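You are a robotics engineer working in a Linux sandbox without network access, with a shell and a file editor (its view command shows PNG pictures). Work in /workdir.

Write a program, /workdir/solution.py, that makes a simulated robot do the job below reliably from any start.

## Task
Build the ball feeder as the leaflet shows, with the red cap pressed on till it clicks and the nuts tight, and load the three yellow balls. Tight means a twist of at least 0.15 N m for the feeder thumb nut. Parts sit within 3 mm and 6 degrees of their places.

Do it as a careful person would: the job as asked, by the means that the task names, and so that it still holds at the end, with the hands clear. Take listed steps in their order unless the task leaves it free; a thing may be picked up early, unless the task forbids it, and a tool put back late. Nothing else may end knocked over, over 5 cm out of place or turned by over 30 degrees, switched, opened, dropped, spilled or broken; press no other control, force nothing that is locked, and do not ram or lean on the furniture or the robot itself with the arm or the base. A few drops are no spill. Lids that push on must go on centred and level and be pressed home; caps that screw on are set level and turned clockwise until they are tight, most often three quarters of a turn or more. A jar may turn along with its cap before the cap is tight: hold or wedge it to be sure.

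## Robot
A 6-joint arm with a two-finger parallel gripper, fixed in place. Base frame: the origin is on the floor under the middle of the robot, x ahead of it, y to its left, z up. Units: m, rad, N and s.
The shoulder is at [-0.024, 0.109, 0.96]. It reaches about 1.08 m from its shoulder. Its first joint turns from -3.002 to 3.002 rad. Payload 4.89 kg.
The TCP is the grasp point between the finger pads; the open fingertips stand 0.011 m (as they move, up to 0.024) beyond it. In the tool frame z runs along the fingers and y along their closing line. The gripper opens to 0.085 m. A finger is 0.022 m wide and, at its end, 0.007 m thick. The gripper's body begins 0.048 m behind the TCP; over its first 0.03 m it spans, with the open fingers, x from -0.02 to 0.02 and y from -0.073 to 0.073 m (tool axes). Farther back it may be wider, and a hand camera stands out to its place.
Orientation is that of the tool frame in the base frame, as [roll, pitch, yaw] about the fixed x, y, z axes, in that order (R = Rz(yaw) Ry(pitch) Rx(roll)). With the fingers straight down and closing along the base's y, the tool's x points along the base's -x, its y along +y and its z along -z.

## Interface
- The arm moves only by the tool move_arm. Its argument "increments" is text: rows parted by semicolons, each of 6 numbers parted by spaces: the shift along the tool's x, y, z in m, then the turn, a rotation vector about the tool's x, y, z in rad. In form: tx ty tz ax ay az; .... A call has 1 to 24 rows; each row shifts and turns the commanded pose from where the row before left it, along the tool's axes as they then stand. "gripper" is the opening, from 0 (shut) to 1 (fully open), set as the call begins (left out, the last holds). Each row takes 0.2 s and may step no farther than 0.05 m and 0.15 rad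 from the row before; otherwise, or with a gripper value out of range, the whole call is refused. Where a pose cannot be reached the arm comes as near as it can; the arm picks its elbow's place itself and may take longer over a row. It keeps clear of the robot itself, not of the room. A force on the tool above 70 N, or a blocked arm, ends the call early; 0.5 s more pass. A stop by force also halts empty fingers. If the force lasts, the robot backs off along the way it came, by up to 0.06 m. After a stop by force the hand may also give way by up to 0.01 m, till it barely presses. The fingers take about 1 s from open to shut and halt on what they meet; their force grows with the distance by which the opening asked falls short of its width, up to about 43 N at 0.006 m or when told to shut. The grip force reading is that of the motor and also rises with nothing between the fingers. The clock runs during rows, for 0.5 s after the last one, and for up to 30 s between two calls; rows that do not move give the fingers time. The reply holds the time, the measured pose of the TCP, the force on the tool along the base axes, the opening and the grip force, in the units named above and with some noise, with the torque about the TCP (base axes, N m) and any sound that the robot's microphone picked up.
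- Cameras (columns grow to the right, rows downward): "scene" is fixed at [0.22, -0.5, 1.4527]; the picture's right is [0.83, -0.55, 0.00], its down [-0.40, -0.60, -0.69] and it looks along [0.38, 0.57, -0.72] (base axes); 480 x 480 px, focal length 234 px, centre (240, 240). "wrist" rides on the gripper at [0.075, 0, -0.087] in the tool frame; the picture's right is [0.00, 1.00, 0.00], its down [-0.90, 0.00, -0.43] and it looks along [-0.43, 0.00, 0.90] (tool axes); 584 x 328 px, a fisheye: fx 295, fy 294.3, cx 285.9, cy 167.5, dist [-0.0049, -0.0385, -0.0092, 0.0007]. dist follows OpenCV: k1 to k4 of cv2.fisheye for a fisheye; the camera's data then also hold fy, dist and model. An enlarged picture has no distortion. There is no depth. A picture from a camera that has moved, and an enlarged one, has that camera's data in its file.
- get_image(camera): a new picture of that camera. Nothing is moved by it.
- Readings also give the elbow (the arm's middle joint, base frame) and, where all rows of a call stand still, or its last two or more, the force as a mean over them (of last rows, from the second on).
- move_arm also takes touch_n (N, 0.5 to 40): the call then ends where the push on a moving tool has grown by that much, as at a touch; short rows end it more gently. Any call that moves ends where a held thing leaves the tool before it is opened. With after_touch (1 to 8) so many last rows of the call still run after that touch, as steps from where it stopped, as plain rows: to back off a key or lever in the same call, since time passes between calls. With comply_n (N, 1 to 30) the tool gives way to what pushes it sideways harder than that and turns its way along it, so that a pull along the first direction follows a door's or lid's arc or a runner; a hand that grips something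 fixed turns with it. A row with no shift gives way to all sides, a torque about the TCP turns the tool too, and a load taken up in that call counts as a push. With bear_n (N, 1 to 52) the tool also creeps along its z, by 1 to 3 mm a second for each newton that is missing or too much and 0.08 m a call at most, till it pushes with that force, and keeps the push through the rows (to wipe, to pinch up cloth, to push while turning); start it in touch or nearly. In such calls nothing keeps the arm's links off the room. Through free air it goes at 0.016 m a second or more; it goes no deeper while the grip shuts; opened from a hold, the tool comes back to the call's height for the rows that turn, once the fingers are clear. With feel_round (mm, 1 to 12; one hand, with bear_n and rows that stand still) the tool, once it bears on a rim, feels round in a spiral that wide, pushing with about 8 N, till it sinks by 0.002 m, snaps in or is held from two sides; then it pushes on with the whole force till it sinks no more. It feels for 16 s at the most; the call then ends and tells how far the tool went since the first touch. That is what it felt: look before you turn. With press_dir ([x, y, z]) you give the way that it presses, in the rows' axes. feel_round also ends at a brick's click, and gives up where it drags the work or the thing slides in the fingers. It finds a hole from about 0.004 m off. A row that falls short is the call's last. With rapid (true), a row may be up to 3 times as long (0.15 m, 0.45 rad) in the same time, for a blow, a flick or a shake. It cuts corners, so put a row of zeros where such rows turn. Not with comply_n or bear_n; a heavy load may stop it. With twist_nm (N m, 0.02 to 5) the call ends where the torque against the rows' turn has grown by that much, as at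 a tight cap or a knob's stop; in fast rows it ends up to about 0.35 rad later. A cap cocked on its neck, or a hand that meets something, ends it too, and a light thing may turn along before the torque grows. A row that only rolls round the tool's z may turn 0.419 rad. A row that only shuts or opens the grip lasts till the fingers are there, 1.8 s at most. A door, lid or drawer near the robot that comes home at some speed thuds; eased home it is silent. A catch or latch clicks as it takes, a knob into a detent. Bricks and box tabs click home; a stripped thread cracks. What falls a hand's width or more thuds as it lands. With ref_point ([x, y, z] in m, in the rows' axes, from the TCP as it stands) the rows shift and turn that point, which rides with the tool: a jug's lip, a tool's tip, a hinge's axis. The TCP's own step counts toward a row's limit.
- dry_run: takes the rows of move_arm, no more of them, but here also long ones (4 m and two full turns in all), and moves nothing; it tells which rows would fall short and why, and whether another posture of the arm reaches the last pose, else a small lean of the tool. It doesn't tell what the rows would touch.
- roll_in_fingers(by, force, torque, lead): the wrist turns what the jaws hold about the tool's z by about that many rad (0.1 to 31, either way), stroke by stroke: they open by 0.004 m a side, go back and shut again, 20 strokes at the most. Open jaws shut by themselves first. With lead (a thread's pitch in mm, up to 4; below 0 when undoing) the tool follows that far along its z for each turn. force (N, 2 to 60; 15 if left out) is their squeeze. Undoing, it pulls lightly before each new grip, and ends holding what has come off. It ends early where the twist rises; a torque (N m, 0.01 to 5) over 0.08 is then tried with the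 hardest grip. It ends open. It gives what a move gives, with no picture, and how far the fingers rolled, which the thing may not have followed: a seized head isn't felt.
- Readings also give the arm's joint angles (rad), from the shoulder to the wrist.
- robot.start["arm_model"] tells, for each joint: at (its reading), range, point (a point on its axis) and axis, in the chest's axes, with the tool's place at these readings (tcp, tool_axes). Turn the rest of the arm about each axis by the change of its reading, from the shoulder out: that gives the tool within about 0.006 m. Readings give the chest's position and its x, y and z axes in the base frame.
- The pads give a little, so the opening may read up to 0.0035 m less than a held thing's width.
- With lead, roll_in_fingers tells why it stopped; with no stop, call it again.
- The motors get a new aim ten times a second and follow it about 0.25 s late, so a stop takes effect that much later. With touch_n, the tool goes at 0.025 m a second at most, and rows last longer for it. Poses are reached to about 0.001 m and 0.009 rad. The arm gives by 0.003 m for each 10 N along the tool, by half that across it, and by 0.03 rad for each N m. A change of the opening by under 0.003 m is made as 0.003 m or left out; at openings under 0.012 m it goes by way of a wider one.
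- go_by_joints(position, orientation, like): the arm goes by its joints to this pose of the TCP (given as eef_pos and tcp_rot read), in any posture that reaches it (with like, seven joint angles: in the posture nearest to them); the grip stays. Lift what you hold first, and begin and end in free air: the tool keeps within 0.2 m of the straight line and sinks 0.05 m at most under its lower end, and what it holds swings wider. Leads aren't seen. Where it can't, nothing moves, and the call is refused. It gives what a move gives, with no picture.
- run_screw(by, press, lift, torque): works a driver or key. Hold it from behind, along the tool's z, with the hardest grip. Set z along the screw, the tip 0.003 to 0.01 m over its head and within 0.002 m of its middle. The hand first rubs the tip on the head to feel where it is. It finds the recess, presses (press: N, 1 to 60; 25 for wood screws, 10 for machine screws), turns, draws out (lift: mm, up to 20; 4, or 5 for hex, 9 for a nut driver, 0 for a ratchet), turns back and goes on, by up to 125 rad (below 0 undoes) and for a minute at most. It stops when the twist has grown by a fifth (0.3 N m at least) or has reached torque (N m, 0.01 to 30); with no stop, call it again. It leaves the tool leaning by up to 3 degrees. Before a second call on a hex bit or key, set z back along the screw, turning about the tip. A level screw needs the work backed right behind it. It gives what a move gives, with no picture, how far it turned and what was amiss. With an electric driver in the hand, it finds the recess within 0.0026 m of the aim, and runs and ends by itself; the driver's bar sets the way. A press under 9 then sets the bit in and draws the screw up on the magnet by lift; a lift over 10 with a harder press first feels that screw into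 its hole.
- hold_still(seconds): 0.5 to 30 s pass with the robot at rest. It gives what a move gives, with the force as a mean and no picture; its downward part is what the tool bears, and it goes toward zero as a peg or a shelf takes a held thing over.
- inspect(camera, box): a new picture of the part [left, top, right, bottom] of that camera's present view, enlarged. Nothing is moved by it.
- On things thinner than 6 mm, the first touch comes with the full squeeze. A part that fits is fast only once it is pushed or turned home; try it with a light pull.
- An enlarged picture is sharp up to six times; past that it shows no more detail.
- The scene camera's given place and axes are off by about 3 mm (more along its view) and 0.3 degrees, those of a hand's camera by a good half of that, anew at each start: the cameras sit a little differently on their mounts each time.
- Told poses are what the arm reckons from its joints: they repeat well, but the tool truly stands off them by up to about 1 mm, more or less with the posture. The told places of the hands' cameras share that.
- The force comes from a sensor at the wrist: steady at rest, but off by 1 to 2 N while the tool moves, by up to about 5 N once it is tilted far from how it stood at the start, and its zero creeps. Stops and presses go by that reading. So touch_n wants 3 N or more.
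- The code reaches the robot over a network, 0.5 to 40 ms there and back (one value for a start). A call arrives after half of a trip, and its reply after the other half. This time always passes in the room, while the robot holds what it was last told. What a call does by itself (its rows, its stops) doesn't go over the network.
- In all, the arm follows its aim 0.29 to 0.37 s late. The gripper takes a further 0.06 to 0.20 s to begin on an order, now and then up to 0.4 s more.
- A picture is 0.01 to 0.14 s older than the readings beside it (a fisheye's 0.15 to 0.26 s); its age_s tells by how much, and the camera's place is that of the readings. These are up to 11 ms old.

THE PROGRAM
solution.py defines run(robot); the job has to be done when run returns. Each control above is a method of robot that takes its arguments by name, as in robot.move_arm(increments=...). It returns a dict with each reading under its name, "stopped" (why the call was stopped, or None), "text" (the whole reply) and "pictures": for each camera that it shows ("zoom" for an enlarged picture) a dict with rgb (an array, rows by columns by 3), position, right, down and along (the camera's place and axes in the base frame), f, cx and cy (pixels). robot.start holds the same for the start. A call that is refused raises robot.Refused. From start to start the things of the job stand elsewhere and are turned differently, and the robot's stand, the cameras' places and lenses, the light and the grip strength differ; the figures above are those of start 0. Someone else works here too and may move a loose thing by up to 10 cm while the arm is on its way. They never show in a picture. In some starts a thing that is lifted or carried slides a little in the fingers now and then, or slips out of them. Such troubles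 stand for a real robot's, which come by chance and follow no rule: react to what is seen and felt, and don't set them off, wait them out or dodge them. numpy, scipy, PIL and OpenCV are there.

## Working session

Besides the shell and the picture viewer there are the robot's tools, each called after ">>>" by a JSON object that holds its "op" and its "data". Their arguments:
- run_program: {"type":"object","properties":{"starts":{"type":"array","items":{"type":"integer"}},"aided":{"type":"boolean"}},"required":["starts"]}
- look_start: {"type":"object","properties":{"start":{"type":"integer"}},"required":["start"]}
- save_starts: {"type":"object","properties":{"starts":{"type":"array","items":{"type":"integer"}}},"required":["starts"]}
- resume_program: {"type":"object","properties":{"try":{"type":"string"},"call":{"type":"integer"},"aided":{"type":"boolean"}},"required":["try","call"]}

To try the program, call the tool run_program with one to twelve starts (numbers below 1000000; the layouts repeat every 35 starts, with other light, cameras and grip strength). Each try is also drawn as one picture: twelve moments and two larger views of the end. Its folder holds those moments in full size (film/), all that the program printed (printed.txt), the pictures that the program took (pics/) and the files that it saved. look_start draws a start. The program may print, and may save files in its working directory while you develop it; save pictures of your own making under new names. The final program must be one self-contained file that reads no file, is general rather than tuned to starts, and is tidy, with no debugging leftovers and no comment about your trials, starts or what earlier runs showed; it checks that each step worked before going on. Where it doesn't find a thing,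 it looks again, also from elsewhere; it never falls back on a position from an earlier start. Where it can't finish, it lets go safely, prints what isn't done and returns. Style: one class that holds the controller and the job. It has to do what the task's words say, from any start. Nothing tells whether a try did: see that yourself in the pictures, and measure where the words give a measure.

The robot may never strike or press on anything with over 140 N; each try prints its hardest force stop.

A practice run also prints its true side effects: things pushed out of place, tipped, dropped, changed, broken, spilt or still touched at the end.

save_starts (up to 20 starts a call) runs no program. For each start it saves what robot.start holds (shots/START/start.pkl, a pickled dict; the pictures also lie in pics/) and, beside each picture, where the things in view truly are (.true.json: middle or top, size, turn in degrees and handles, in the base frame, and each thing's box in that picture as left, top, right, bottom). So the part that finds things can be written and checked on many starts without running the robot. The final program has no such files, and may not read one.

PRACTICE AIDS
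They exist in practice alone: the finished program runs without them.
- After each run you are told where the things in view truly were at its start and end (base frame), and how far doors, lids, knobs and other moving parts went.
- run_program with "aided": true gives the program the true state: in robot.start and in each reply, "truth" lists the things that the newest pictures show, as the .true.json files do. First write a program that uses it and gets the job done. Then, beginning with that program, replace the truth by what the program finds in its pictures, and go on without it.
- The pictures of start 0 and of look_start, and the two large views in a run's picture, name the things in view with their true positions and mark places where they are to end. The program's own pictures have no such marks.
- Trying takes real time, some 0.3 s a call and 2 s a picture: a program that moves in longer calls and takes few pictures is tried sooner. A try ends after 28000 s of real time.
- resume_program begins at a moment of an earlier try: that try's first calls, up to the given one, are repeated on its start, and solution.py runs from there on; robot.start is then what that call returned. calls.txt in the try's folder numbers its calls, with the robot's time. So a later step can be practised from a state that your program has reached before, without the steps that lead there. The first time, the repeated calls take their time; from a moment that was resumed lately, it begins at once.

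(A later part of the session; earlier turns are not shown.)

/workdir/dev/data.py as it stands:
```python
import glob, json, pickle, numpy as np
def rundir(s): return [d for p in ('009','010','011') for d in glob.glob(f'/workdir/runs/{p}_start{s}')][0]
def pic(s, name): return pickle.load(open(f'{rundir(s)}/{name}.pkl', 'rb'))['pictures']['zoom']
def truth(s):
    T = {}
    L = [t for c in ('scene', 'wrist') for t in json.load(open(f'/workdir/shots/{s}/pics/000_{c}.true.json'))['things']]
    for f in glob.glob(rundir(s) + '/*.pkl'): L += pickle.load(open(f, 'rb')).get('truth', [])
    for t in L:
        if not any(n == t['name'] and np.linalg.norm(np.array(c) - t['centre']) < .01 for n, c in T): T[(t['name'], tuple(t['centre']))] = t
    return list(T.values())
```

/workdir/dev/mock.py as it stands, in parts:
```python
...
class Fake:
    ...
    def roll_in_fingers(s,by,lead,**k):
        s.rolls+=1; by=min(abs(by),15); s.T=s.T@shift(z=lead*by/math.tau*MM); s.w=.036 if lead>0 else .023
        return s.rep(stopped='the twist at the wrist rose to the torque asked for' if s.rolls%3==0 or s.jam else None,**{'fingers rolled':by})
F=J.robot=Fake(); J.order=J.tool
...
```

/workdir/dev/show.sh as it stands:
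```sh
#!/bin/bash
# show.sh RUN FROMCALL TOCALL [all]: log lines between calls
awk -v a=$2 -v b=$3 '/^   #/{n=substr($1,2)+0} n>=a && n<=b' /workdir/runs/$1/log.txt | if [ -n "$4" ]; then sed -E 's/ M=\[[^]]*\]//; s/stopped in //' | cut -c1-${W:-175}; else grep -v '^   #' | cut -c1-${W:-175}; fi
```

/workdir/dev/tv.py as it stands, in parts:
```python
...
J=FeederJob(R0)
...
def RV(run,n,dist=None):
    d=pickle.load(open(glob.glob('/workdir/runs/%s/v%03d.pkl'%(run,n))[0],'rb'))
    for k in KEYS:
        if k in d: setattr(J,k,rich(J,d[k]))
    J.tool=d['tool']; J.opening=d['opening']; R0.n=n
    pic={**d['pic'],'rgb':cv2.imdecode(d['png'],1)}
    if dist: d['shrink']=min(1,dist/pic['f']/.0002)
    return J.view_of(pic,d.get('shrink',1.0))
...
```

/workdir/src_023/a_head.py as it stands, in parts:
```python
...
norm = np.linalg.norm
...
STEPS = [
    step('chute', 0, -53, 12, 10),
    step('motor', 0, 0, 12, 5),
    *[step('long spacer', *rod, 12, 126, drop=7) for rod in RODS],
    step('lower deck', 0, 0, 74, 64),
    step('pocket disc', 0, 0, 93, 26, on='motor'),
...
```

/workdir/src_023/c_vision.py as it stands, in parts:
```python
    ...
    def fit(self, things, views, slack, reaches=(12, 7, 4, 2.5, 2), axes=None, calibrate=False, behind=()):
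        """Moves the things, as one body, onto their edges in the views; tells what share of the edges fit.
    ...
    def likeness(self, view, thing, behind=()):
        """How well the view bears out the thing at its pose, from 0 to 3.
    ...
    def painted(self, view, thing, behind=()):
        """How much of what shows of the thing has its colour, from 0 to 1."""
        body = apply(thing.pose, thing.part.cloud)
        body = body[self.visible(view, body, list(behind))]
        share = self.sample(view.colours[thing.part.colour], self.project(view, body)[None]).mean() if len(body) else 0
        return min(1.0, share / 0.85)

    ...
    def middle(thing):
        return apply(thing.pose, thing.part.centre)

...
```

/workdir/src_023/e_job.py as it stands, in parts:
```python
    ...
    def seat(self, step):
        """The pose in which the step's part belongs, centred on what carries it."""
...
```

View /tmp/a.png

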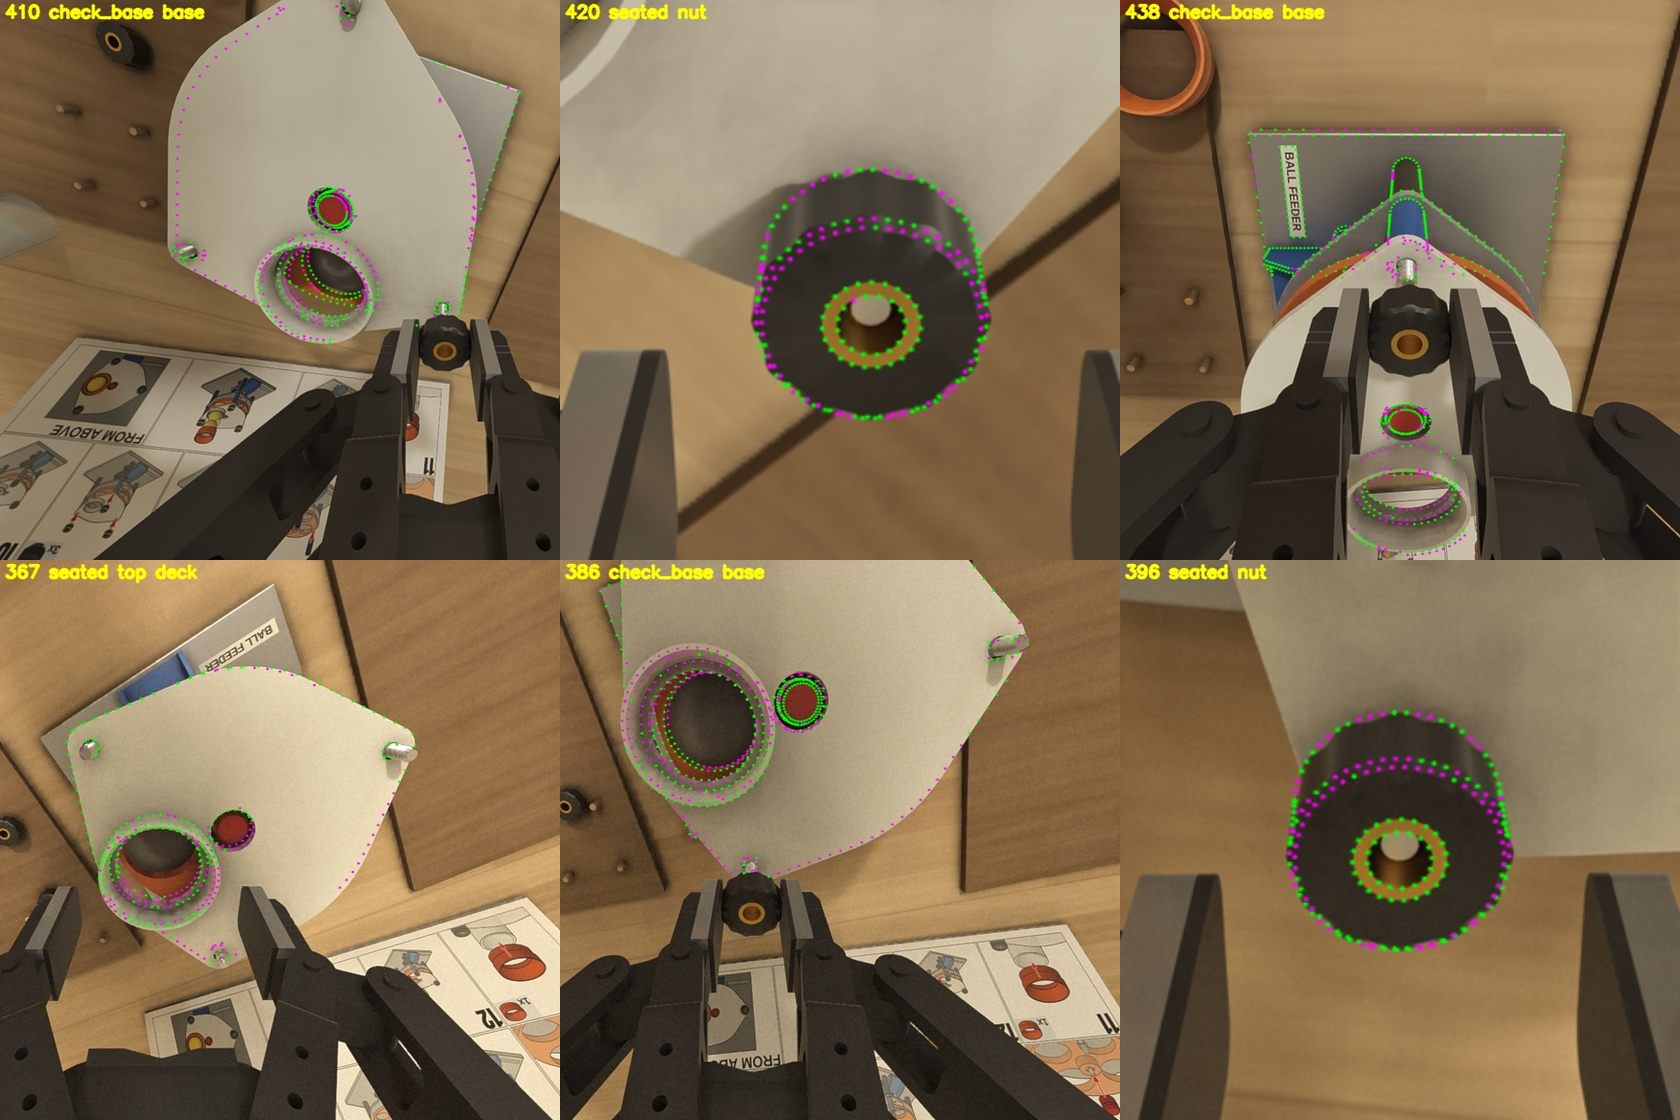

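```bash
cd /workdir && dev/show.sh 023_start71 396 404 1 | cut -c1-330; cat dev/tv.py; cat > /tmp/ball.py <<'EOF'
exec(open('/workdir/dev/tv.py').read())
import glob,re
for run in sorted(glob.glob('/workdir/runs/02[123]_start*')):
    try: log=open(run+'/log.txt').read().split('\n')
    except: continue
    k=None
    for l in log:
        if l.startswith('STEP'): k=int(l.split()[1])
        m=re.match(r'  fit seated ball view (\d+)',l)
        if m:
            v=RV(run.split('/')[-1],int(m.group(1))); J.built=[t for t in J.built if t.part.name!='ball']
            out=[]
            for s in STEPS[17:]:
                t=Record(part=J.parts['ball'],pose=J.seat(s)); p0=J.middle(t)
                sh=J.fit([t],[v],[0.002,0.002,0.0002,0.005,0.005,0.04],behind=J.built)
                out.append('%.2f/%.2f/%.2f/%.1f'%(sh,J.painted(v,t,J.built),J.likeness(v,t,J.built),1000*norm(J.middle(t)-p0)))
            print(run[-11:],k-16,*out,sep='   ')
EOF
python3 /tmp/ball.py | sort -k2,2 -s
```

```text
   #396 t759 move {'gripper': 0.0} n=2 p=[ 800.4 -199.9  772.1] F=[-0.8, -0.8, 2.4] w=42.0 g=29  
   #397 t761 move  n=5 p=[ 799.9 -199.7  796.5] F=[-0.6, -1.3, -0.7] w=42.0 g=28  
   #398 t763 move  n=5 p=[ 800.  -199.9  830.8] F=[-0.7, -1.3, -0.5] w=42.0 g=29  
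  inhand short spacer view 399 like 2.34 moved [-0.09 -0.23 -0.43] [ 0.02  0.   -0.05] True 0.0s
   #400 t764 move  n=2 p=[ 800.1 -200.   861.4] F=[-0.1, -1.5, -0.4] w=42.0 g=29  
   #401 t766 move  n=24 p=[678.2 -17.9 860.9] F=[-0.5, -1.4, 0.3] w=15.2 g=1 row 8: the held thing left the tool; the commanded pose is now the measured one 
   #402 t769 hold {'seconds': 1.0} n=1 p=[678.1 -17.8 860.9] F=[-0.3, -1.8, 0.5] w=0.0 g=23  
MISHAP the short spacer slipped out of the fingers
   #403 t771 move  n=7 p=[677.7 -17.7 925.5] F=[-0.4, -1.5, -0.2] w=0.0 g=23  
STEP 10 short spacer after call 403 wall 1949
   #404 t772 move  n=2 p=[677.7 -17.5 952.7] F=[-0.4, -1.6, -0.4] w=0.0 g=23  
import sys,time; sys.path.insert(0,'/workdir/dev')
from data import *
import os; os.makedirs('/tmp/w',exist_ok=True); os.chdir('/tmp/w')
exec(open('/workdir/dev/clean.py').read()+open('/workdir/dev/debug.py').read())
class R0: start=pickle.load(open('/workdir/shots/0/start.pkl','rb')); n=0
J=FeederJob(R0)
def V(s,n):
    d=pickle.load(open(f'{rundir(s)}/{n}.pkl','rb')); a=d['arm']; J.tool=shift(*a['eef_pos']); J.tool[:3,:3]=Rotation.from_euler('xyz',a['tcp_rot']).as_matrix()
    return J.view_of(d['pictures']['zoom'])
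def RV(run,n,dist=None):
    d=pickle.load(open(glob.glob('/workdir/runs/%s/v%03d.pkl'%(run,n))[0],'rb'))
    for k in KEYS:
        if k in d: setattr(J,k,rich(J,d[k]))
    J.tool=d['tool']; J.opening=d['opening']; R0.n=n
    pic={**d['pic'],'rgb':cv2.imdecode(d['png'],1)}
    if dist: d['shrink']=min(1,dist/pic['f']/.0002)
    return J.view_of(pic,d.get('shrink',1.0))
def sheet(ims,cols,size=None,out='/tmp/a.png'):
    ims=[np.dstack([i*255]*3).astype(np.uint8) if i.ndim==2 else i for i in ims]
    if size: ims=[cv2.resize(i,(size,size*i.shape[0]//i.shape[1]),interpolation=cv2.INTER_AREA) for i in ims]
    ims+=[ims[0]*0]*(-len(ims)%cols)
    cv2.imwrite(out,np.vstack([np.hstack(ims[i:i+cols]) for i in range(0,len(ims),cols)])[...,::-1])
022_start36   1   0.54/0.82/2.02/0.4   0.47/0.49/1.13/0.4   0.22/0.72/0.94/0.9
022_start42   1   0.52/0.85/1.89/0.9   0.38/0.45/0.98/0.4   0.13/0.63/0.78/1.0
022_start44   1   0.53/0.80/1.72/0.8   0.31/0.46/0.89/1.0   0.25/0.64/0.90/0.6
022_start51   1   0.65/0.89/1.85/2.1   0.36/0.49/0.97/0.5   0.30/0.66/0.98/1.3
022_start54   1   0.47/0.78/1.62/0.7   0.45/0.42/0.99/0.4   0.27/0.61/0.88/1.2
022_start54   1   0.45/0.77/1.59/0.6   0.44/0.42/0.99/0.6   0.29/0.58/0.89/0.8
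022_start54   1   0.49/0.82/1.72/0.4   0.50/0.46/1.07/0.6   0.32/0.64/0.95/0.9
022_start54   1   0.53/0.82/1.72/0.5   0.49/0.45/1.06/0.5   0.31/0.63/0.96/1.1
023_start46   1   0.52/0.81/1.70/0.9   0.43/0.42/0.98/0.8   0.20/0.61/0.82/0.8
023_start49   1   0.56/0.88/1.86/0.9   0.43/0.50/1.06/0.2   0.16/0.55/0.70/1.4
023_start53   1   0.61/0.96/1.92/1.0   0.42/0.54/1.09/0.7   0.18/0.67/0.85/0.9
023_start71   1   0.55/0.96/1.98/0.5   0.48/0.51/1.14/0.4   0.23/0.69/0.92/0.9
023_start73   1   0.65/0.91/1.99/0.6   0.44/0.53/1.13/0.3   0.25/0.72/0.98/1.3
023_start82   1   0.46/0.82/1.82/1.6   0.45/0.49/1.13/0.4   0.15/0.59/0.74/1.3
023_start86   1   0.73/1.00/2.17/1.5   0.37/0.56/1.07/1.3   0.27/0.70/0.97/0.3
023_start87   1   0.69/0.96/2.19/1.3   0.37/0.50/1.03/0.5   0.22/0.69/0.92/0.6
023_start89   1   0.53/0.77/1.71/1.2   0.47/0.43/1.02/1.1   0.32/0.54/0.90/0.5
022_start36   2   0.13/1.00/1.81/1.6   0.90/1.00/2.76/1.8   0.29/1.00/1.37/1.7
022_start42   2   0.20/1.00/2.04/2.6   1.00/1.00/2.88/1.4   0.25/1.00/1.30/1.0
022_start44   2   0.25/1.00/1.81/0.7   1.00/1.00/2.69/2.4   0.41/1.00/1.50/1.2
022_start51   2   0.29/1.00/1.91/1.9   0.98/1.00/2.74/1.5   0.49/1.00/1.52/1.0
022_start54   2   0.13/1.00/1.75/2.2   0.85/1.00/2.72/1.4   0.27/1.00/1.33/1.4
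023_start46   2   0.23/1.00/2.01/1.8   0.96/1.00/2.83/1.1   0.30/1.00/1.32/0.7
023_start49   2   0.17/1.00/1.80/2.2   0.95/1.00/2.68/1.3   0.29/1.00/1.33/1.0
023_start53   2   0.33/1.00/1.95/2.1   0.99/1.00/2.73/1.4   0.37/1.00/1.40/1.0
023_start71   2   0.24/1.00/2.07/1.6   1.00/1.00/2.83/1.5   0.26/0.99/1.31/1.0
023_start73   2   0.30/1.00/2.00/2.2   0.96/1.00/2.72/1.2   0.24/1.00/1.25/1.1
023_start82   2   0.23/1.00/1.56/1.9   0.58/1.00/1.93/0.8   0.30/1.00/1.33/1.3
023_start82   2   0.27/1.00/1.65/1.9   0.61/1.00/1.96/0.7   0.24/1.00/1.26/1.1
023_start82   2   0.22/1.00/1.68/1.9   0.46/1.00/1.93/1.1   0.30/1.00/1.32/1.4
023_start82   2   0.26/1.00/1.66/2.4   0.70/1.00/2.06/0.7   0.20/1.00/1.20/1.2
023_start82   2   0.29/1.00/1.70/2.1   0.59/1.00/2.02/0.8   0.17/1.00/1.22/1.2
023_start82   2   0.31/1.00/1.71/2.1   0.64/1.00/2.05/0.8   0.26/1.00/1.28/1.0
023_start86   2   0.26/1.00/2.02/2.0   0.99/1.00/2.86/1.5   0.30/1.00/1.36/0.9
023_start87   2   0.36/1.00/2.01/3.3   0.93/1.00/2.73/0.7   0.25/1.00/1.29/0.9
023_start89   2   0.24/1.00/2.04/1.8   0.98/1.00/2.84/1.6   0.30/1.00/1.35/1.0
022_start36   3   0.14/1.00/1.23/1.4   0.26/1.00/1.66/1.4   0.85/1.00/2.09/1.0
022_start42   3   0.26/1.00/1.36/1.3   0.42/1.00/1.63/1.6   0.97/1.00/2.18/0.7
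022_start44   3   0.37/1.00/1.50/1.8   0.57/1.00/1.75/1.1   0.91/1.00/2.01/0.9
022_start51   3   0.38/1.00/1.44/0.6   0.43/1.00/1.54/0.6   0.95/1.00/2.11/1.0
022_start54   3   0.14/1.00/1.19/1.6   0.49/1.00/1.95/1.7   0.79/1.00/1.94/1.3
023_start46   3   0.19/1.00/1.26/0.5   0.27/1.00/1.45/0.5   0.95/1.00/2.13/1.8
023_start49   3   0.26/1.00/1.35/1.6   0.45/1.00/1.72/1.4   0.80/1.00/1.96/1.4
023_start53   3   0.34/1.00/1.42/0.3   0.40/1.00/1.51/0.6   0.63/1.00/1.77/1.7
023_start71   3   0.23/1.00/1.34/1.0   0.47/1.00/1.73/1.7   0.88/1.00/2.08/1.0
023_start73   3   0.25/1.00/1.39/0.3   0.38/1.00/1.60/1.4   0.72/1.00/1.99/1.3
023_start82   3   0.21/1.00/1.45/0.8   0.36/1.00/1.74/1.6   0.80/1.00/2.06/1.0
023_start86   3   0.15/1.00/1.18/0.6   0.25/1.00/1.39/1.0   0.89/1.00/2.05/1.5
023_start87   3   0.13/1.00/1.16/1.2   0.35/1.00/1.63/1.4   0.81/1.00/2.06/1.5
023_start89   3   0.19/1.00/1.29/0.5   0.31/1.00/1.45/0.6   0.91/1.00/2.09/1.6
```

```bash
cd /workdir && for s in 46 49 53 71 73 82 86 87 89; do echo "== $s"; grep -E "^STEP 1[234]|roll \{" runs/023_start$s/log.txt | sed -E "s/\{'by': (np.float64\()?([-0-9.]+)\)?, 'lead': ([-0-9.]+).*n=1/by \2/; s/the twist at the wrist rose to the torque asked for/TIGHT/; s/F=.*M=/M=/" | cut -c1-250 | grep -v STEP | grep -E "TIGHT|by -"; done; awk '/^STEP 12/,/^STEP 15/' runs/023_start49/log.txt | grep -E "STEP|roll|lower|seated" | cut -c1-330
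```

```text
== 46
   #485 t1105 roll by 27.04 p=[587.2 148.6 897.1] M=[-0.06, 0.03, -0.03] w=35.2 g=0 TIGHT {'fingers rolled': 3.962, 'strokes': 4}
   #517 t1320 roll by 23.37 p=[696.3 215.9 900.7] M=[-0.03, 0.02, -0.02] w=36.5 g=0 TIGHT {'fingers rolled': 3.962, 'strokes': 4}
   #549 t1586 roll by 31.0 p=[583.6 277.  898.3] M=[-0.1, 0.05, -0.01] w=35.2 g=0 TIGHT {'fingers rolled': 3.962, 'strokes': 4}
== 49
   #371 t878 roll by 21.69 p=[786.9 159.3 896.8] M=[-0.09, -0.05, -0.01] w=35.6 g=0 TIGHT {'fingers rolled': 3.927, 'strokes': 4}
   #398 t1088 roll by 25.52 p=[722.9 270.6 896.2] M=[-0.07, -0.02, -0.01] w=35.6 g=0 TIGHT {'fingers rolled': 3.927, 'strokes': 4}
   #424 t1302 roll by 30.36 p=[658.5 159.4 899.1] M=[-0.09, -0.04, 0.0] w=36.8 g=0 TIGHT {'fingers rolled': 4.014, 'strokes': 4}
   #425 t1378 roll by -31.0 p=[659.  159.4 902.1] M=[-0.09, 0.0, 0.01] w=35.6 g=0  {'fingers rolled': -15.027, 'strokes': 7}
   #426 t1455 roll by -31.0 p=[658.6 159.4 905.2] M=[-0.05, 0.0, 0.01] w=35.6 g=0  {'fingers rolled': -15.708, 'strokes': 6}
   #427 t1502 roll by -31.0 p=[658.6 159.5 912. ] M=[-0.17, 0.12, 0.02] w=23.2 g=23 it has come off its thread and is still held {'fingers rolled': -9.425, 'strokes': 4}
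   #440 t1682 roll by 19.34 p=[658.3 159.5 901.4] M=[-0.09, 0.09, 0.0] w=35.6 g=0 TIGHT {'fingers rolled': 3.927, 'strokes': 4}
== 53
   #392 t907 roll by 10.01 p=[785.9 116.9 895.1] M=[0.01, 0.16, 0.03] w=35.6 g=0 TIGHT {'fingers rolled': 8.186, 'strokes': 8}
   #423 t1116 roll by 6.44 p=[726.  229.2 893.9] M=[0.01, 0.23, 0.03] w=35.6 g=0 TIGHT {'fingers rolled': 3.997, 'strokes': 4}
   #535 t1728 roll by 16.54 p=[658.3 120.1 895.2] M=[0.03, 0.25, -0.01] w=35.6 g=0 TIGHT {'fingers rolled': 0.017, 'strokes': 2}
== 71
   #506 t1115 roll by 27.03 p=[732.4 112.8 896.1] M=[0.23, -0.11, 0.0] w=35.6 g=0 TIGHT {'fingers rolled': 3.962, 'strokes': 4}
   #538 t1326 roll by 24.47 p=[667.6 224.  896. ] M=[0.19, -0.07, 0.01] w=35.6 g=0 TIGHT {'fingers rolled': 3.979, 'strokes': 4}
   #565 t1576 roll by 19.56 p=[603.8 112.8 896.2] M=[0.25, -0.01, 0.0] w=35.6 g=0 TIGHT {'fingers rolled': 3.962, 'strokes': 4}
== 73
   #393 t899 roll by 22.24 p=[749.7  71.4 897.6] M=[0.14, -0.14, -0.03] w=36.4 g=0 TIGHT {'fingers rolled': 3.927, 'strokes': 4}
   #425 t1115 roll by 25.42 p=[681.9 180.4 897.2] M=[0.23, -0.01, 0.03] w=35.3 g=0 TIGHT {'fingers rolled': 3.944, 'strokes': 4}
   #453 t1329 roll by 23.1 p=[620.8  67.3 896.2] M=[0.19, -0.18, -0.02] w=35.3 g=0 TIGHT {'fingers rolled': 3.927, 'strokes': 4}
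== 82
   #402 t913 roll by 25.58 p=[708.6 152.8 897.3] M=[-0.03, -0.12, 0.01] w=36.7 g=0 TIGHT {'fingers rolled': 3.944, 'strokes': 4}
   #437 t1137 roll by 22.56 p=[586.5 113.8 895.6] M=[-0.04, -0.05, 0.01] w=35.6 g=0 TIGHT {'fingers rolled': 3.944, 'strokes': 4}
   #466 t1407 roll by 27.59 p=[680.9  27.1 898.9] M=[0.04, -0.08, 0.01] w=35.6 g=0 TIGHT {'fingers rolled': 3.927, 'strokes': 4}
== 86
   #417 t943 roll by 21.8 p=[701.8 303.  898. ] M=[0.01, 0.15, -0.01] w=35.1 g=0 TIGHT {'fingers rolled': 3.979, 'strokes': 4}
   #451 t1163 roll by 27.4 p=[591.8 236.8 897.8] M=[-0.04, 0.16, 0.0] w=35.1 g=0 TIGHT {'fingers rolled': 3.979, 'strokes': 4}
   #487 t1478 roll by 26.15 p=[703.7 174.5 897.6] M=[-0.04, 0.07, -0.01] w=35.1 g=0 TIGHT {'fingers rolled': 3.979, 'strokes': 4}
== 87
   #465 t996 roll by 19.12 p=[851.6 124.  894. ] M=[0.09, -0.06, 0.0] w=35.3 g=0 TIGHT {'fingers rolled': 3.997, 'strokes': 4}
   #496 t1204 roll by 17.69 p=[776.  227.9 896.7] M=[0.02, -0.01, -0.01] w=35.3 g=0 TIGHT {'fingers rolled': 3.997, 'strokes': 4}
   #525 t1468 roll by 12.98 p=[724.4 110.7 895.3] M=[0.0, 0.04, -0.02] w=35.3 g=0 TIGHT {'fingers rolled': 3.997, 'strokes': 4}
== 89
   #392 t953 roll by 22.06 p=[559.4  94.4 894.7] M=[0.04, -0.04, -0.02] w=35.5 g=0 TIGHT {'fingers rolled': 8.151, 'strokes': 8}
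   #428 t1278 roll by 16.77 p=[677.8 143.7 896.5] M=[0.03, -0.05, -0.02] w=35.9 g=0 TIGHT {'fingers rolled': 8.081, 'strokes': 8}
   #532 t1655 roll by 31.0 p=[574.7 221.2 897.5] M=[0.02, 0.01, -0.01] w=35.5 g=0 TIGHT {'fingers rolled': 8.133, 'strokes': 7}
STEP 12 nut after call 347 wall 1864
  lower left 0.1
   #369 t779 roll {'by': 31.0, 'lead': 1.0, 'torque': 0.25, 'force': 15} n=1 p=[786.4 159.  899.1] F=[0.1, 0.8, 0.7] M=[-0.13, 0.0, -0.02] w=35.6 g=0  {'fingers rolled': 18.326, 'strokes': 7}
   #370 t842 roll {'by': 31.0, 'lead': 1.0, 'torque': 0.25, 'force': 15} n=1 p=[787.7 158.8 897.1] F=[0.3, 0.8, 0.9] M=[-0.12, 0.03, 0.0] w=35.6 g=0  {'fingers rolled': 15.708, 'strokes': 6}
   #371 t878 roll {'by': np.float64(21.69), 'lead': 1.0, 'torque': 0.25, 'force': 15} n=1 p=[786.9 159.3 896.8] F=[-0.2, 0.7, 0.5] M=[-0.09, -0.05, -0.01] w=35.6 g=0 the twist at the wrist rose to the torque asked for {'fingers rolled': 3.927, 'strokes': 4}
  fit seated nut view 374 share 0.59 like 2.27 moved [ 0.46  0.41 -0.05] [ 0.01 -0.03  0.04] 
STEP 13 nut after call 374 wall 2347
  lower left -0.0
   #396 t988 roll {'by': 31.0, 'lead': 1.0, 'torque': 0.25, 'force': 15} n=1 p=[722.8 270.5 897.9] F=[-0.4, 0.1, 0.5] M=[-0.01, -0.09, -0.01] w=35.6 g=0  {'fingers rolled': 18.151, 'strokes': 7}
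   #397 t1052 roll {'by': 31.0, 'lead': 1.0, 'torque': 0.25, 'force': 15} n=1 p=[722.5 270.  897. ] F=[-0.1, 0.9, 0.6] M=[-0.14, -0.03, -0.01] w=35.6 g=0  {'fingers rolled': 15.708, 'strokes': 6}
   #398 t1088 roll {'by': np.float64(25.52), 'lead': 1.0, 'torque': 0.25, 'force': 15} n=1 p=[722.9 270.6 896.2] F=[0.0, 0.4, 0.4] M=[-0.07, -0.02, -0.01] w=35.6 g=0 the twist at the wrist rose to the torque asked for {'fingers rolled': 3.927, 'strokes': 4}
  fit seated nut view 401 share 0.64 like 2.35 moved [-0.21  0.1  -0.01] [ 0.02 -0.02  0.  ] 
STEP 14 nut after call 401 wall 2790
  lower left -0.1
   #422 t1198 roll {'by': 31.0, 'lead': 1.0, 'torque': 0.25, 'force': 15} n=1 p=[658.3 159.1 899.7] F=[0.2, 1.1, 0.9] M=[-0.16, 0.04, -0.02] w=36.0 g=0  {'fingers rolled': 18.326, 'strokes': 7}
   #423 t1264 roll {'by': 31.0, 'lead': 1.0, 'torque': 0.25, 'force': 15} n=1 p=[658.8 159.5 898.6] F=[0.1, 0.4, 0.7] M=[-0.06, 0.01, 0.01] w=36.0 g=0  {'fingers rolled': 15.708, 'strokes': 6}
   #424 t1302 roll {'by': np.float64(30.36), 'lead': 1.0, 'torque': 0.25, 'force': 15} n=1 p=[658.5 159.4 899.1] F=[-0.3, 0.6, 0.7] M=[-0.09, -0.04, 0.0] w=36.8 g=0 the twist at the wrist rose to the torque asked for {'fingers rolled': 4.014, 'strokes': 4}
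   #425 t1378 roll {'by': -31.0, 'lead': -1.0, 'force': 15} n=1 p=[659.  159.4 902.1] F=[0.2, 0.7, 1.0] M=[-0.09, 0.0, 0.01] w=35.6 g=0  {'fingers rolled': -15.027, 'strokes': 7}
   #426 t1455 roll {'by': -31.0, 'lead': -1.0, 'force': 15} n=1 p=[658.6 159.4 905.2] F=[0.2, 0.4, 0.7] M=[-0.05, 0.0, 0.01] w=35.6 g=0  {'fingers rolled': -15.708, 'strokes': 6}
   #427 t1502 roll {'by': -31.0, 'lead': -1.0, 'force': 15} n=1 p=[658.6 159.5 912. ] F=[0.8, 1.3, 0.1] M=[-0.17, 0.12, 0.02] w=23.2 g=23 it has come off its thread and is still held {'fingers rolled': -9.425, 'strokes': 4}
  lower left 0.3
   #438 t1583 roll {'by': 31.0, 'lead': 1.0, 'torque': 0.25, 'force': 15} n=1 p=[658.4 159.  905. ] F=[-0.1, 1.1, 0.7] M=[-0.16, 0.0, 0.01] w=35.6 g=0  {'fingers rolled': 18.326, 'strokes': 7}
   #439 t1646 roll {'by': 31.0, 'lead': 1.0, 'torque': 0.25, 'force': 15} n=1 p=[657.1 159.2 902.2] F=[1.1, 0.7, 0.6] M=[-0.07, 0.15, 0.0] w=35.6 g=0  {'fingers rolled': 15.708, 'strokes': 6}
   #440 t1682 roll {'by': np.float64(19.34), 'lead': 1.0, 'torque': 0.25, 'force': 15} n=1 p=[658.3 159.5 901.4] F=[0.4, 0.7, 0.5] M=[-0.09, 0.09, 0.0] w=35.6 g=0 the twist at the wrist rose to the torque asked for {'fingers rolled': 3.927, 'strokes': 4}
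  fit seated nut view 443 share 0.59 like 2.37 moved [-0.34 -0.01 -0.04] [ 0.04 -0.06  0.16] 
STEP 15 tube after call 443 wall 4044
```

```bash
cd /workdir && for s in 53 89; do awk '/^STEP 12/,/^STEP 15/' runs/023_start$s/log.txt | grep -E "STEP|roll|lower|seated|plan|tri|spot|inhand" | sed -E "s/, 'lead.*n=1//"| cut -c1-300; done; grep -n "roll_in" runs/023_start53/calls.txt | tail -3 | cut -c1-600
```

```text
STEP 12 nut after call 365 wall 1960
  tri nut True view 370 mid [734.17  11.71 755.93] foot 8.2 tilt 0.0 like 2.72 views 368 370 1.0s
  plan nut 0.1s cost 0.39 width 24 play 10 firm 1.00 low 12.0 take [ -0.    -0.   -32.41] put [-0.1  -0.1  -1.52] to tilt 0
  inhand nut view 379 like 2.38 moved [-0.08 -0.74 -0.21] [-0.01  0.07  0.02] True 0.1s
  inhand nut view 382 like 2.41 moved [ 0.15 -0.18  0.72] [ 0.01 -0.03 -0.02] True 0.1s
  lower left -0.8
   #390 t775 roll {'by': 31.0 p=[786.2 116.1 897.7] F=[1.1, 0.3, 1.5] M=[0.0, 0.16, 0.02] w=36.0 g=0  {'fingers rolled': 18.326, 'strokes': 7}
   #391 t837 roll {'by': np.float64(26.97) p=[786.2 116.3 895. ] F=[0.6, -0.7, 0.7] M=[0.09, 0.08, 0.03] w=35.6 g=0  {'fingers rolled': 15.708, 'strokes': 6}
   #392 t907 roll {'by': np.float64(10.01) p=[785.9 116.9 895.1] F=[1.2, 0.0, 0.4] M=[0.01, 0.16, 0.03] w=35.6 g=0 the twist at the wrist rose to the torque asked for {'fingers rolled': 8.186, 'strokes': 8}
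  fit seated nut view 395 share 0.59 like 2.35 moved [ 0.37 -0.68 -0.02] [0.02 0.02 0.01] 
STEP 13 nut after call 395 wall 2500
  tri nut True view 400 mid [753.6  -72.89 755.93] foot 8.2 tilt 0.0 like 2.74 views 398 400 1.0s
  plan nut 0.1s cost 0.33 width 24 play 10 firm 1.00 low 12.0 take [ 0.   -0.    2.47] put [-0.1  -0.1  13.45] to tilt 0
  inhand nut view 411 like 2.43 moved [-0.04 -0.66 -0.09] [0.01 0.03 0.16] True 0.1s
  inhand nut view 413 like 2.39 moved [-0.03 -0.48 -0.09] [0.   0.01 0.03] True 0.1s
  lower left -0.3
   #421 t1021 roll {'by': 31.0 p=[726.1 229.1 897.7] F=[0.7, 0.0, 0.7] M=[0.02, 0.12, 0.04] w=35.6 g=0  {'fingers rolled': 18.5, 'strokes': 7}
   #422 t1082 roll {'by': np.float64(29.06) p=[725.6 228.9 894.1] F=[1.5, 0.7, 0.5] M=[-0.08, 0.22, 0.03] w=35.6 g=0  {'fingers rolled': 15.708, 'strokes': 6}
   #423 t1116 roll {'by': np.float64(6.44) p=[726.  229.2 893.9] F=[1.7, 0.1, 0.4] M=[0.01, 0.23, 0.03] w=35.6 g=0 the twist at the wrist rose to the torque asked for {'fingers rolled': 3.997, 'strokes': 4}
  fit seated nut view 426 share 0.59 like 2.41 moved [-0.22  0.15 -0.02] [ 0.02 -0.06  0.08] 
STEP 14 nut after call 426 wall 2933
  tri nut True view 431 mid [598.45 -10.92 747.93] foot 0.2 tilt 180.0 like 2.52 views 429 431 1.2s
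  spot [680.43 -91.87 739.93]
  tri nut True view 442 mid [598.54 -10.96 747.93] foot 0.2 tilt 180.0 like 2.57 views 440 442 1.0s
  plan nut 0.1s cost 2.79 width 24 play 10 firm 1.00 low 1.5 take [ 6.34 44.55 -8.1 ] put [-17.64 -17.64 -45.  ] to tilt 110
  inhand nut view 452 like 2.17 moved [ 0.07 -0.97 -0.01] [ 0.11 -0.04 -0.13] True 0.4s
  inhand nut view 455 like 2.15 moved [-0.23  0.29 -0.39] [ 0.07 -0.03  0.15] True 0.6s
  lower left 9.7
  tri nut True view 469 mid [677.07 -91.79 759.56] foot 8.2 tilt 90.0 like 2.46 views 467 469 1.8s
  spot [686.89 419.7  739.93]
  tri nut True view 480 mid [677.02 -91.53 759.53] foot 8.2 tilt 90.0 like 2.47 views 478 480 3.0s
  plan nut 0.1s cost 2.72 width 24 play 10 firm 1.00 low 9.5 take [ 23.09  26.3  -41.28] put [-17.47 -30.26 -30.  ] to tilt 20
  inhand nut view 491 like 2.20 moved [ 0.03 -0.27 -0.06] [-0.37 -0.19  0.53] True 0.5s
  inhand nut view 494 like 2.16 moved [-0.24  0.14 -0.31] [-0.27 -0.13 -0.43] True 0.6s
  lower left 9.5
  tri nut True view 507 mid [682.72 421.1  755.93] foot 8.2 tilt 0.0 like 2.68 views 505 507 1.0s
  plan nut 0.1s cost 0.26 width 24 play 10 firm 1.00 low 12.0 take [-0.   -0.    5.17] put [-0.1  -0.1  -1.45] to tilt 0
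  inhand nut view 517 like 2.42 moved [ 0.02 -1.09  0.22] [-0.01  0.    0.03] True 0.0s
  inhand nut view 519 like 2.34 moved [-0.05  0.03 -0.19] [ 0.01 -0.02  0.03] True 0.0s
  lower left 0.4
   #531 t1527 roll {'by': 31.0 p=[658.7 120.  898.3] F=[0.4, 0.5, 0.0] M=[-0.07, 0.05, 0.02] w=35.6 g=0  {'fingers rolled': 18.326, 'strokes': 7}
   #532 t1588 roll {'by': 31.0 p=[658.8 120.1 896.4] F=[1.8, 0.5, -0.1] M=[-0.06, 0.24, 0.01] w=35.6 g=0  {'fingers rolled': 15.708, 'strokes': 6}
   #533 t1655 roll {'by': np.float64(24.08) p=[658.2 120.1 895.6] F=[1.3, 0.3, 0.7] M=[-0.02, 0.16, 0.0] w=36.0 g=0  {'fingers rolled': 12.584, 'strokes': 7}
   #534 t1716 roll {'by': np.float64(19.05) p=[658.4 120.  895.2] F=[0.8, 0.3, 0.4] M=[-0.02, 0.1, 0.0] w=36.4 g=0  {'fingers rolled': 7.121, 'strokes': 6}
   #535 t1728 roll {'by': np.float64(16.54) p=[658.3 120.1 895.2] F=[1.9, 0.0, -0.7] M=[0.03, 0.25, -0.01] w=35.6 g=0 the twist at the wrist rose to the torque asked for {'fingers rolled': 0.017, 'strokes': 2}
  fit seated nut view 538 share 0.63 like 2.34 moved [-1.17  0.17 -0.02] [ 0.   -0.09  0.03] 
STEP 15 tube after call 538 wall 4029
STEP 12 nut after call 366 wall 2134
  tri nut True view 371 mid [599.28 -32.73 756.34] foot 8.2 tilt 0.0 like 2.87 views 369 371 1.1s
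  plan nut 0.1s cost 0.36 width 24 play 10 firm 1.00 low 12.0 take [-0.  -0.   3.8] put [-0.08  0.02 -6.83] to tilt 0
  inhand nut view 382 like 2.41 moved [-0.04 -1.   -0.08] [-0.    0.06 -0.01] True 0.1s
  inhand nut view 384 like 2.38 moved [-0.04 -0.28 -0.09] [-0.    0.03 -0.05] True 0.1s
  lower left 0.2
   #390 t820 roll {'by': 31.0 p=[559.4  94.2 898.6] F=[-0.3, -0.2, 0.3] M=[0.04, -0.04, -0.02] w=35.5 g=0  {'fingers rolled': 18.326, 'strokes': 7}
   #391 t883 roll {'by': 31.0 p=[559.8  94.  895.8] F=[-0.1, -0.1, 0.1] M=[0.01, -0.02, 0.0] w=35.5 g=0  {'fingers rolled': 15.708, 'strokes': 6}
   #392 t953 roll {'by': np.float64(22.06) p=[559.4  94.4 894.7] F=[-0.2, -0.3, -0.6] M=[0.04, -0.04, -0.02] w=35.5 g=0 the twist at the wrist rose to the torque asked for {'fingers rolled': 8.151, 'strokes': 8}
  fit seated nut view 395 share 0.59 like 2.40 moved [ 0.54 -0.86 -0.03] [0.01 0.09 0.02] 
STEP 13 nut after call 395 wall 2719
  tri nut True view 400 mid [ 522.68 -165.91  756.34] foot 8.2 tilt 0.0 like 2.21 views 398 400 1.1s
  plan nut 0.1s cost 0.42 width 24 play 10 firm 1.00 low 12.0 take [-0.    0.   29.56] put [-0.08  0.02  8.11] to tilt 0
  inhand nut view 410 like 2.36 moved [ 0.   -0.75  0.09] [-0.01  0.02  0.04] True 0.1s
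  inhand nut view 412 like 2.29 moved [-0.11  0.04 -0.39] [-0.    0.06  0.11] True 0.1s
  lower left 0.5
   #425 t1081 roll {'by': 31.0 p=[676.8 144.  898.6] F=[-0.4, -0.2, 0.3] M=[0.04, -0.04, -0.01] w=35.5 g=0  {'fingers rolled': 18.5, 'strokes': 7}
   #426 t1143 roll {'by': 31.0 p=[677.2 144.3 896.3] F=[0.0, -0.7, 0.5] M=[0.08, 0.01, -0.01] w=35.5 g=0  {'fingers rolled': 15.708, 'strokes': 6}
   #427 t1206 roll {'by': np.float64(19.92) p=[678.6 144.2 895.8] F=[-0.4, -0.4, 0.4] M=[0.06, -0.04, -0.02] w=35.9 g=0  {'fingers rolled': 9.425, 'strokes': 7}
   #428 t1278 roll {'by': np.float64(16.77) p=[677.8 143.7 896.5] F=[-0.4, -0.2, 0.5] M=[0.03, -0.05, -0.02] w=35.9 g=0 the twist at the wrist rose to the torque asked for {'fingers rolled': 8.081, 'strokes': 8}
  fit seated nut view 431 share 0.53 like 2.26 moved [-0.69  0.53  0.01] [ 0.02 -0.02 -0.26] 
STEP 14 nut after call 431 wall 3442
  tri nut False view 436 mid [281.69 129.48 765.28] foot 13.6 tilt 90.0 like 1.68 views 434 436 0.8s
  tri nut True view 441 mid [ 459.14 -180.62  751.84] foot 0.2 tilt 90.0 like 2.48 views 439 441 1.0s
  spot [504.7  541.23 740.34]
  tri nut True view 448 mid [ 459.26 -180.8   751.83] foot 0.2 tilt 90.0 like 2.52 views 446 448 1.1s
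  plan nut 0.1s cost 0.31 width 24 play 10 firm 1.00 low 9.5 take [-0.   -0.   -4.81] put [-0.  0. 30.] to tilt 90
  inhand nut view 458 like 2.35 moved [-0.05 -0.36 -0.19] [-0.    0.01 -0.87] True 0.0s
  inhand nut view 461 like 2.35 moved [0.2  0.04 0.75] [-0.   -0.    0.24] True 0.0s
  lower left 7.5
  tri nut True view 474 mid [503.97 541.02 759.79] foot 8.2 tilt 90.0 like 2.55 views 472 474 1.0s
  spot [584.66 396.07 740.34]
  tri nut True view 481 mid [503.86 541.18 759.83] foot 8.2 tilt 90.0 like 2.55 views 479 481 1.0s
  plan nut 0.0s cost 2.58 width 24 play 10 firm 1.00 low 9.5 take [ 18.22 -29.88  31.37] put [-17.47  30.26  30.  ] to tilt 20
  inhand nut view 492 like 2.37 moved [-0.05 -0.38 -0.04] [-0.1   0.03 -0.15] True 0.0s
  inhand nut view 495 like 2.00 moved [-3.31 -0.16  4.92] [ 0.12 -0.04 -0.18] True 0.4s
  lower left 4.3
  tri nut True view 507 mid [589.22 397.88 756.34] foot 8.2 tilt 0.0 like 2.82 views 505 507 0.9s
  plan nut 0.1s cost 0.24 width 24 play 10 firm 1.00 low 12.0 take [ 0.   -0.   31.82] put [-0.08  0.02  7.87] to tilt 0
  inhand nut view 516 like 2.42 moved [-0.1  -0.94 -0.4 ] [0.01 0.02 0.03] True 0.0s
  inhand nut view 518 like 2.43 moved [-0.03 -0.   -0.02] [0.02 0.   0.01] True 0.0s
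  lower left 0.7
   #530 t1532 roll {'by': 31.0 p=[575.  220.9 898.5] F=[-0.8, 0.2, 0.0] M=[-0.03, -0.11, -0.03] w=35.5 g=0  {'fingers rolled': 18.326, 'strokes': 7}
   #531 t1594 roll {'by': 31.0 p=[574.6 220.9 897.7] F=[-0.2, -0.4, -0.2] M=[0.06, -0.03, -0.02] w=35.5 g=0  {'fingers rolled': 15.708, 'strokes': 6}
   #532 t1655 roll {'by': 31.0 p=[574.7 221.2 897.5] F=[0.0, -0.2, 0.0] M=[0.02, 0.01, -0.01] w=35.5 g=0 the twist at the wrist rose to the torque asked for {'fingers rolled': 8.133, 'strokes': 7}
  fit seated nut view 535 share 0.60 like 2.22 moved [-0.52 -1.09 -0.  ] [ 0.02  0.06 -0.13] 
STEP 15 tube after call 535 wall 4103
533:533 1654.6 s roll_in_fingers
534:534 1715.8 s roll_in_fingers
535:535 1727.8 s roll_in_fingers
```

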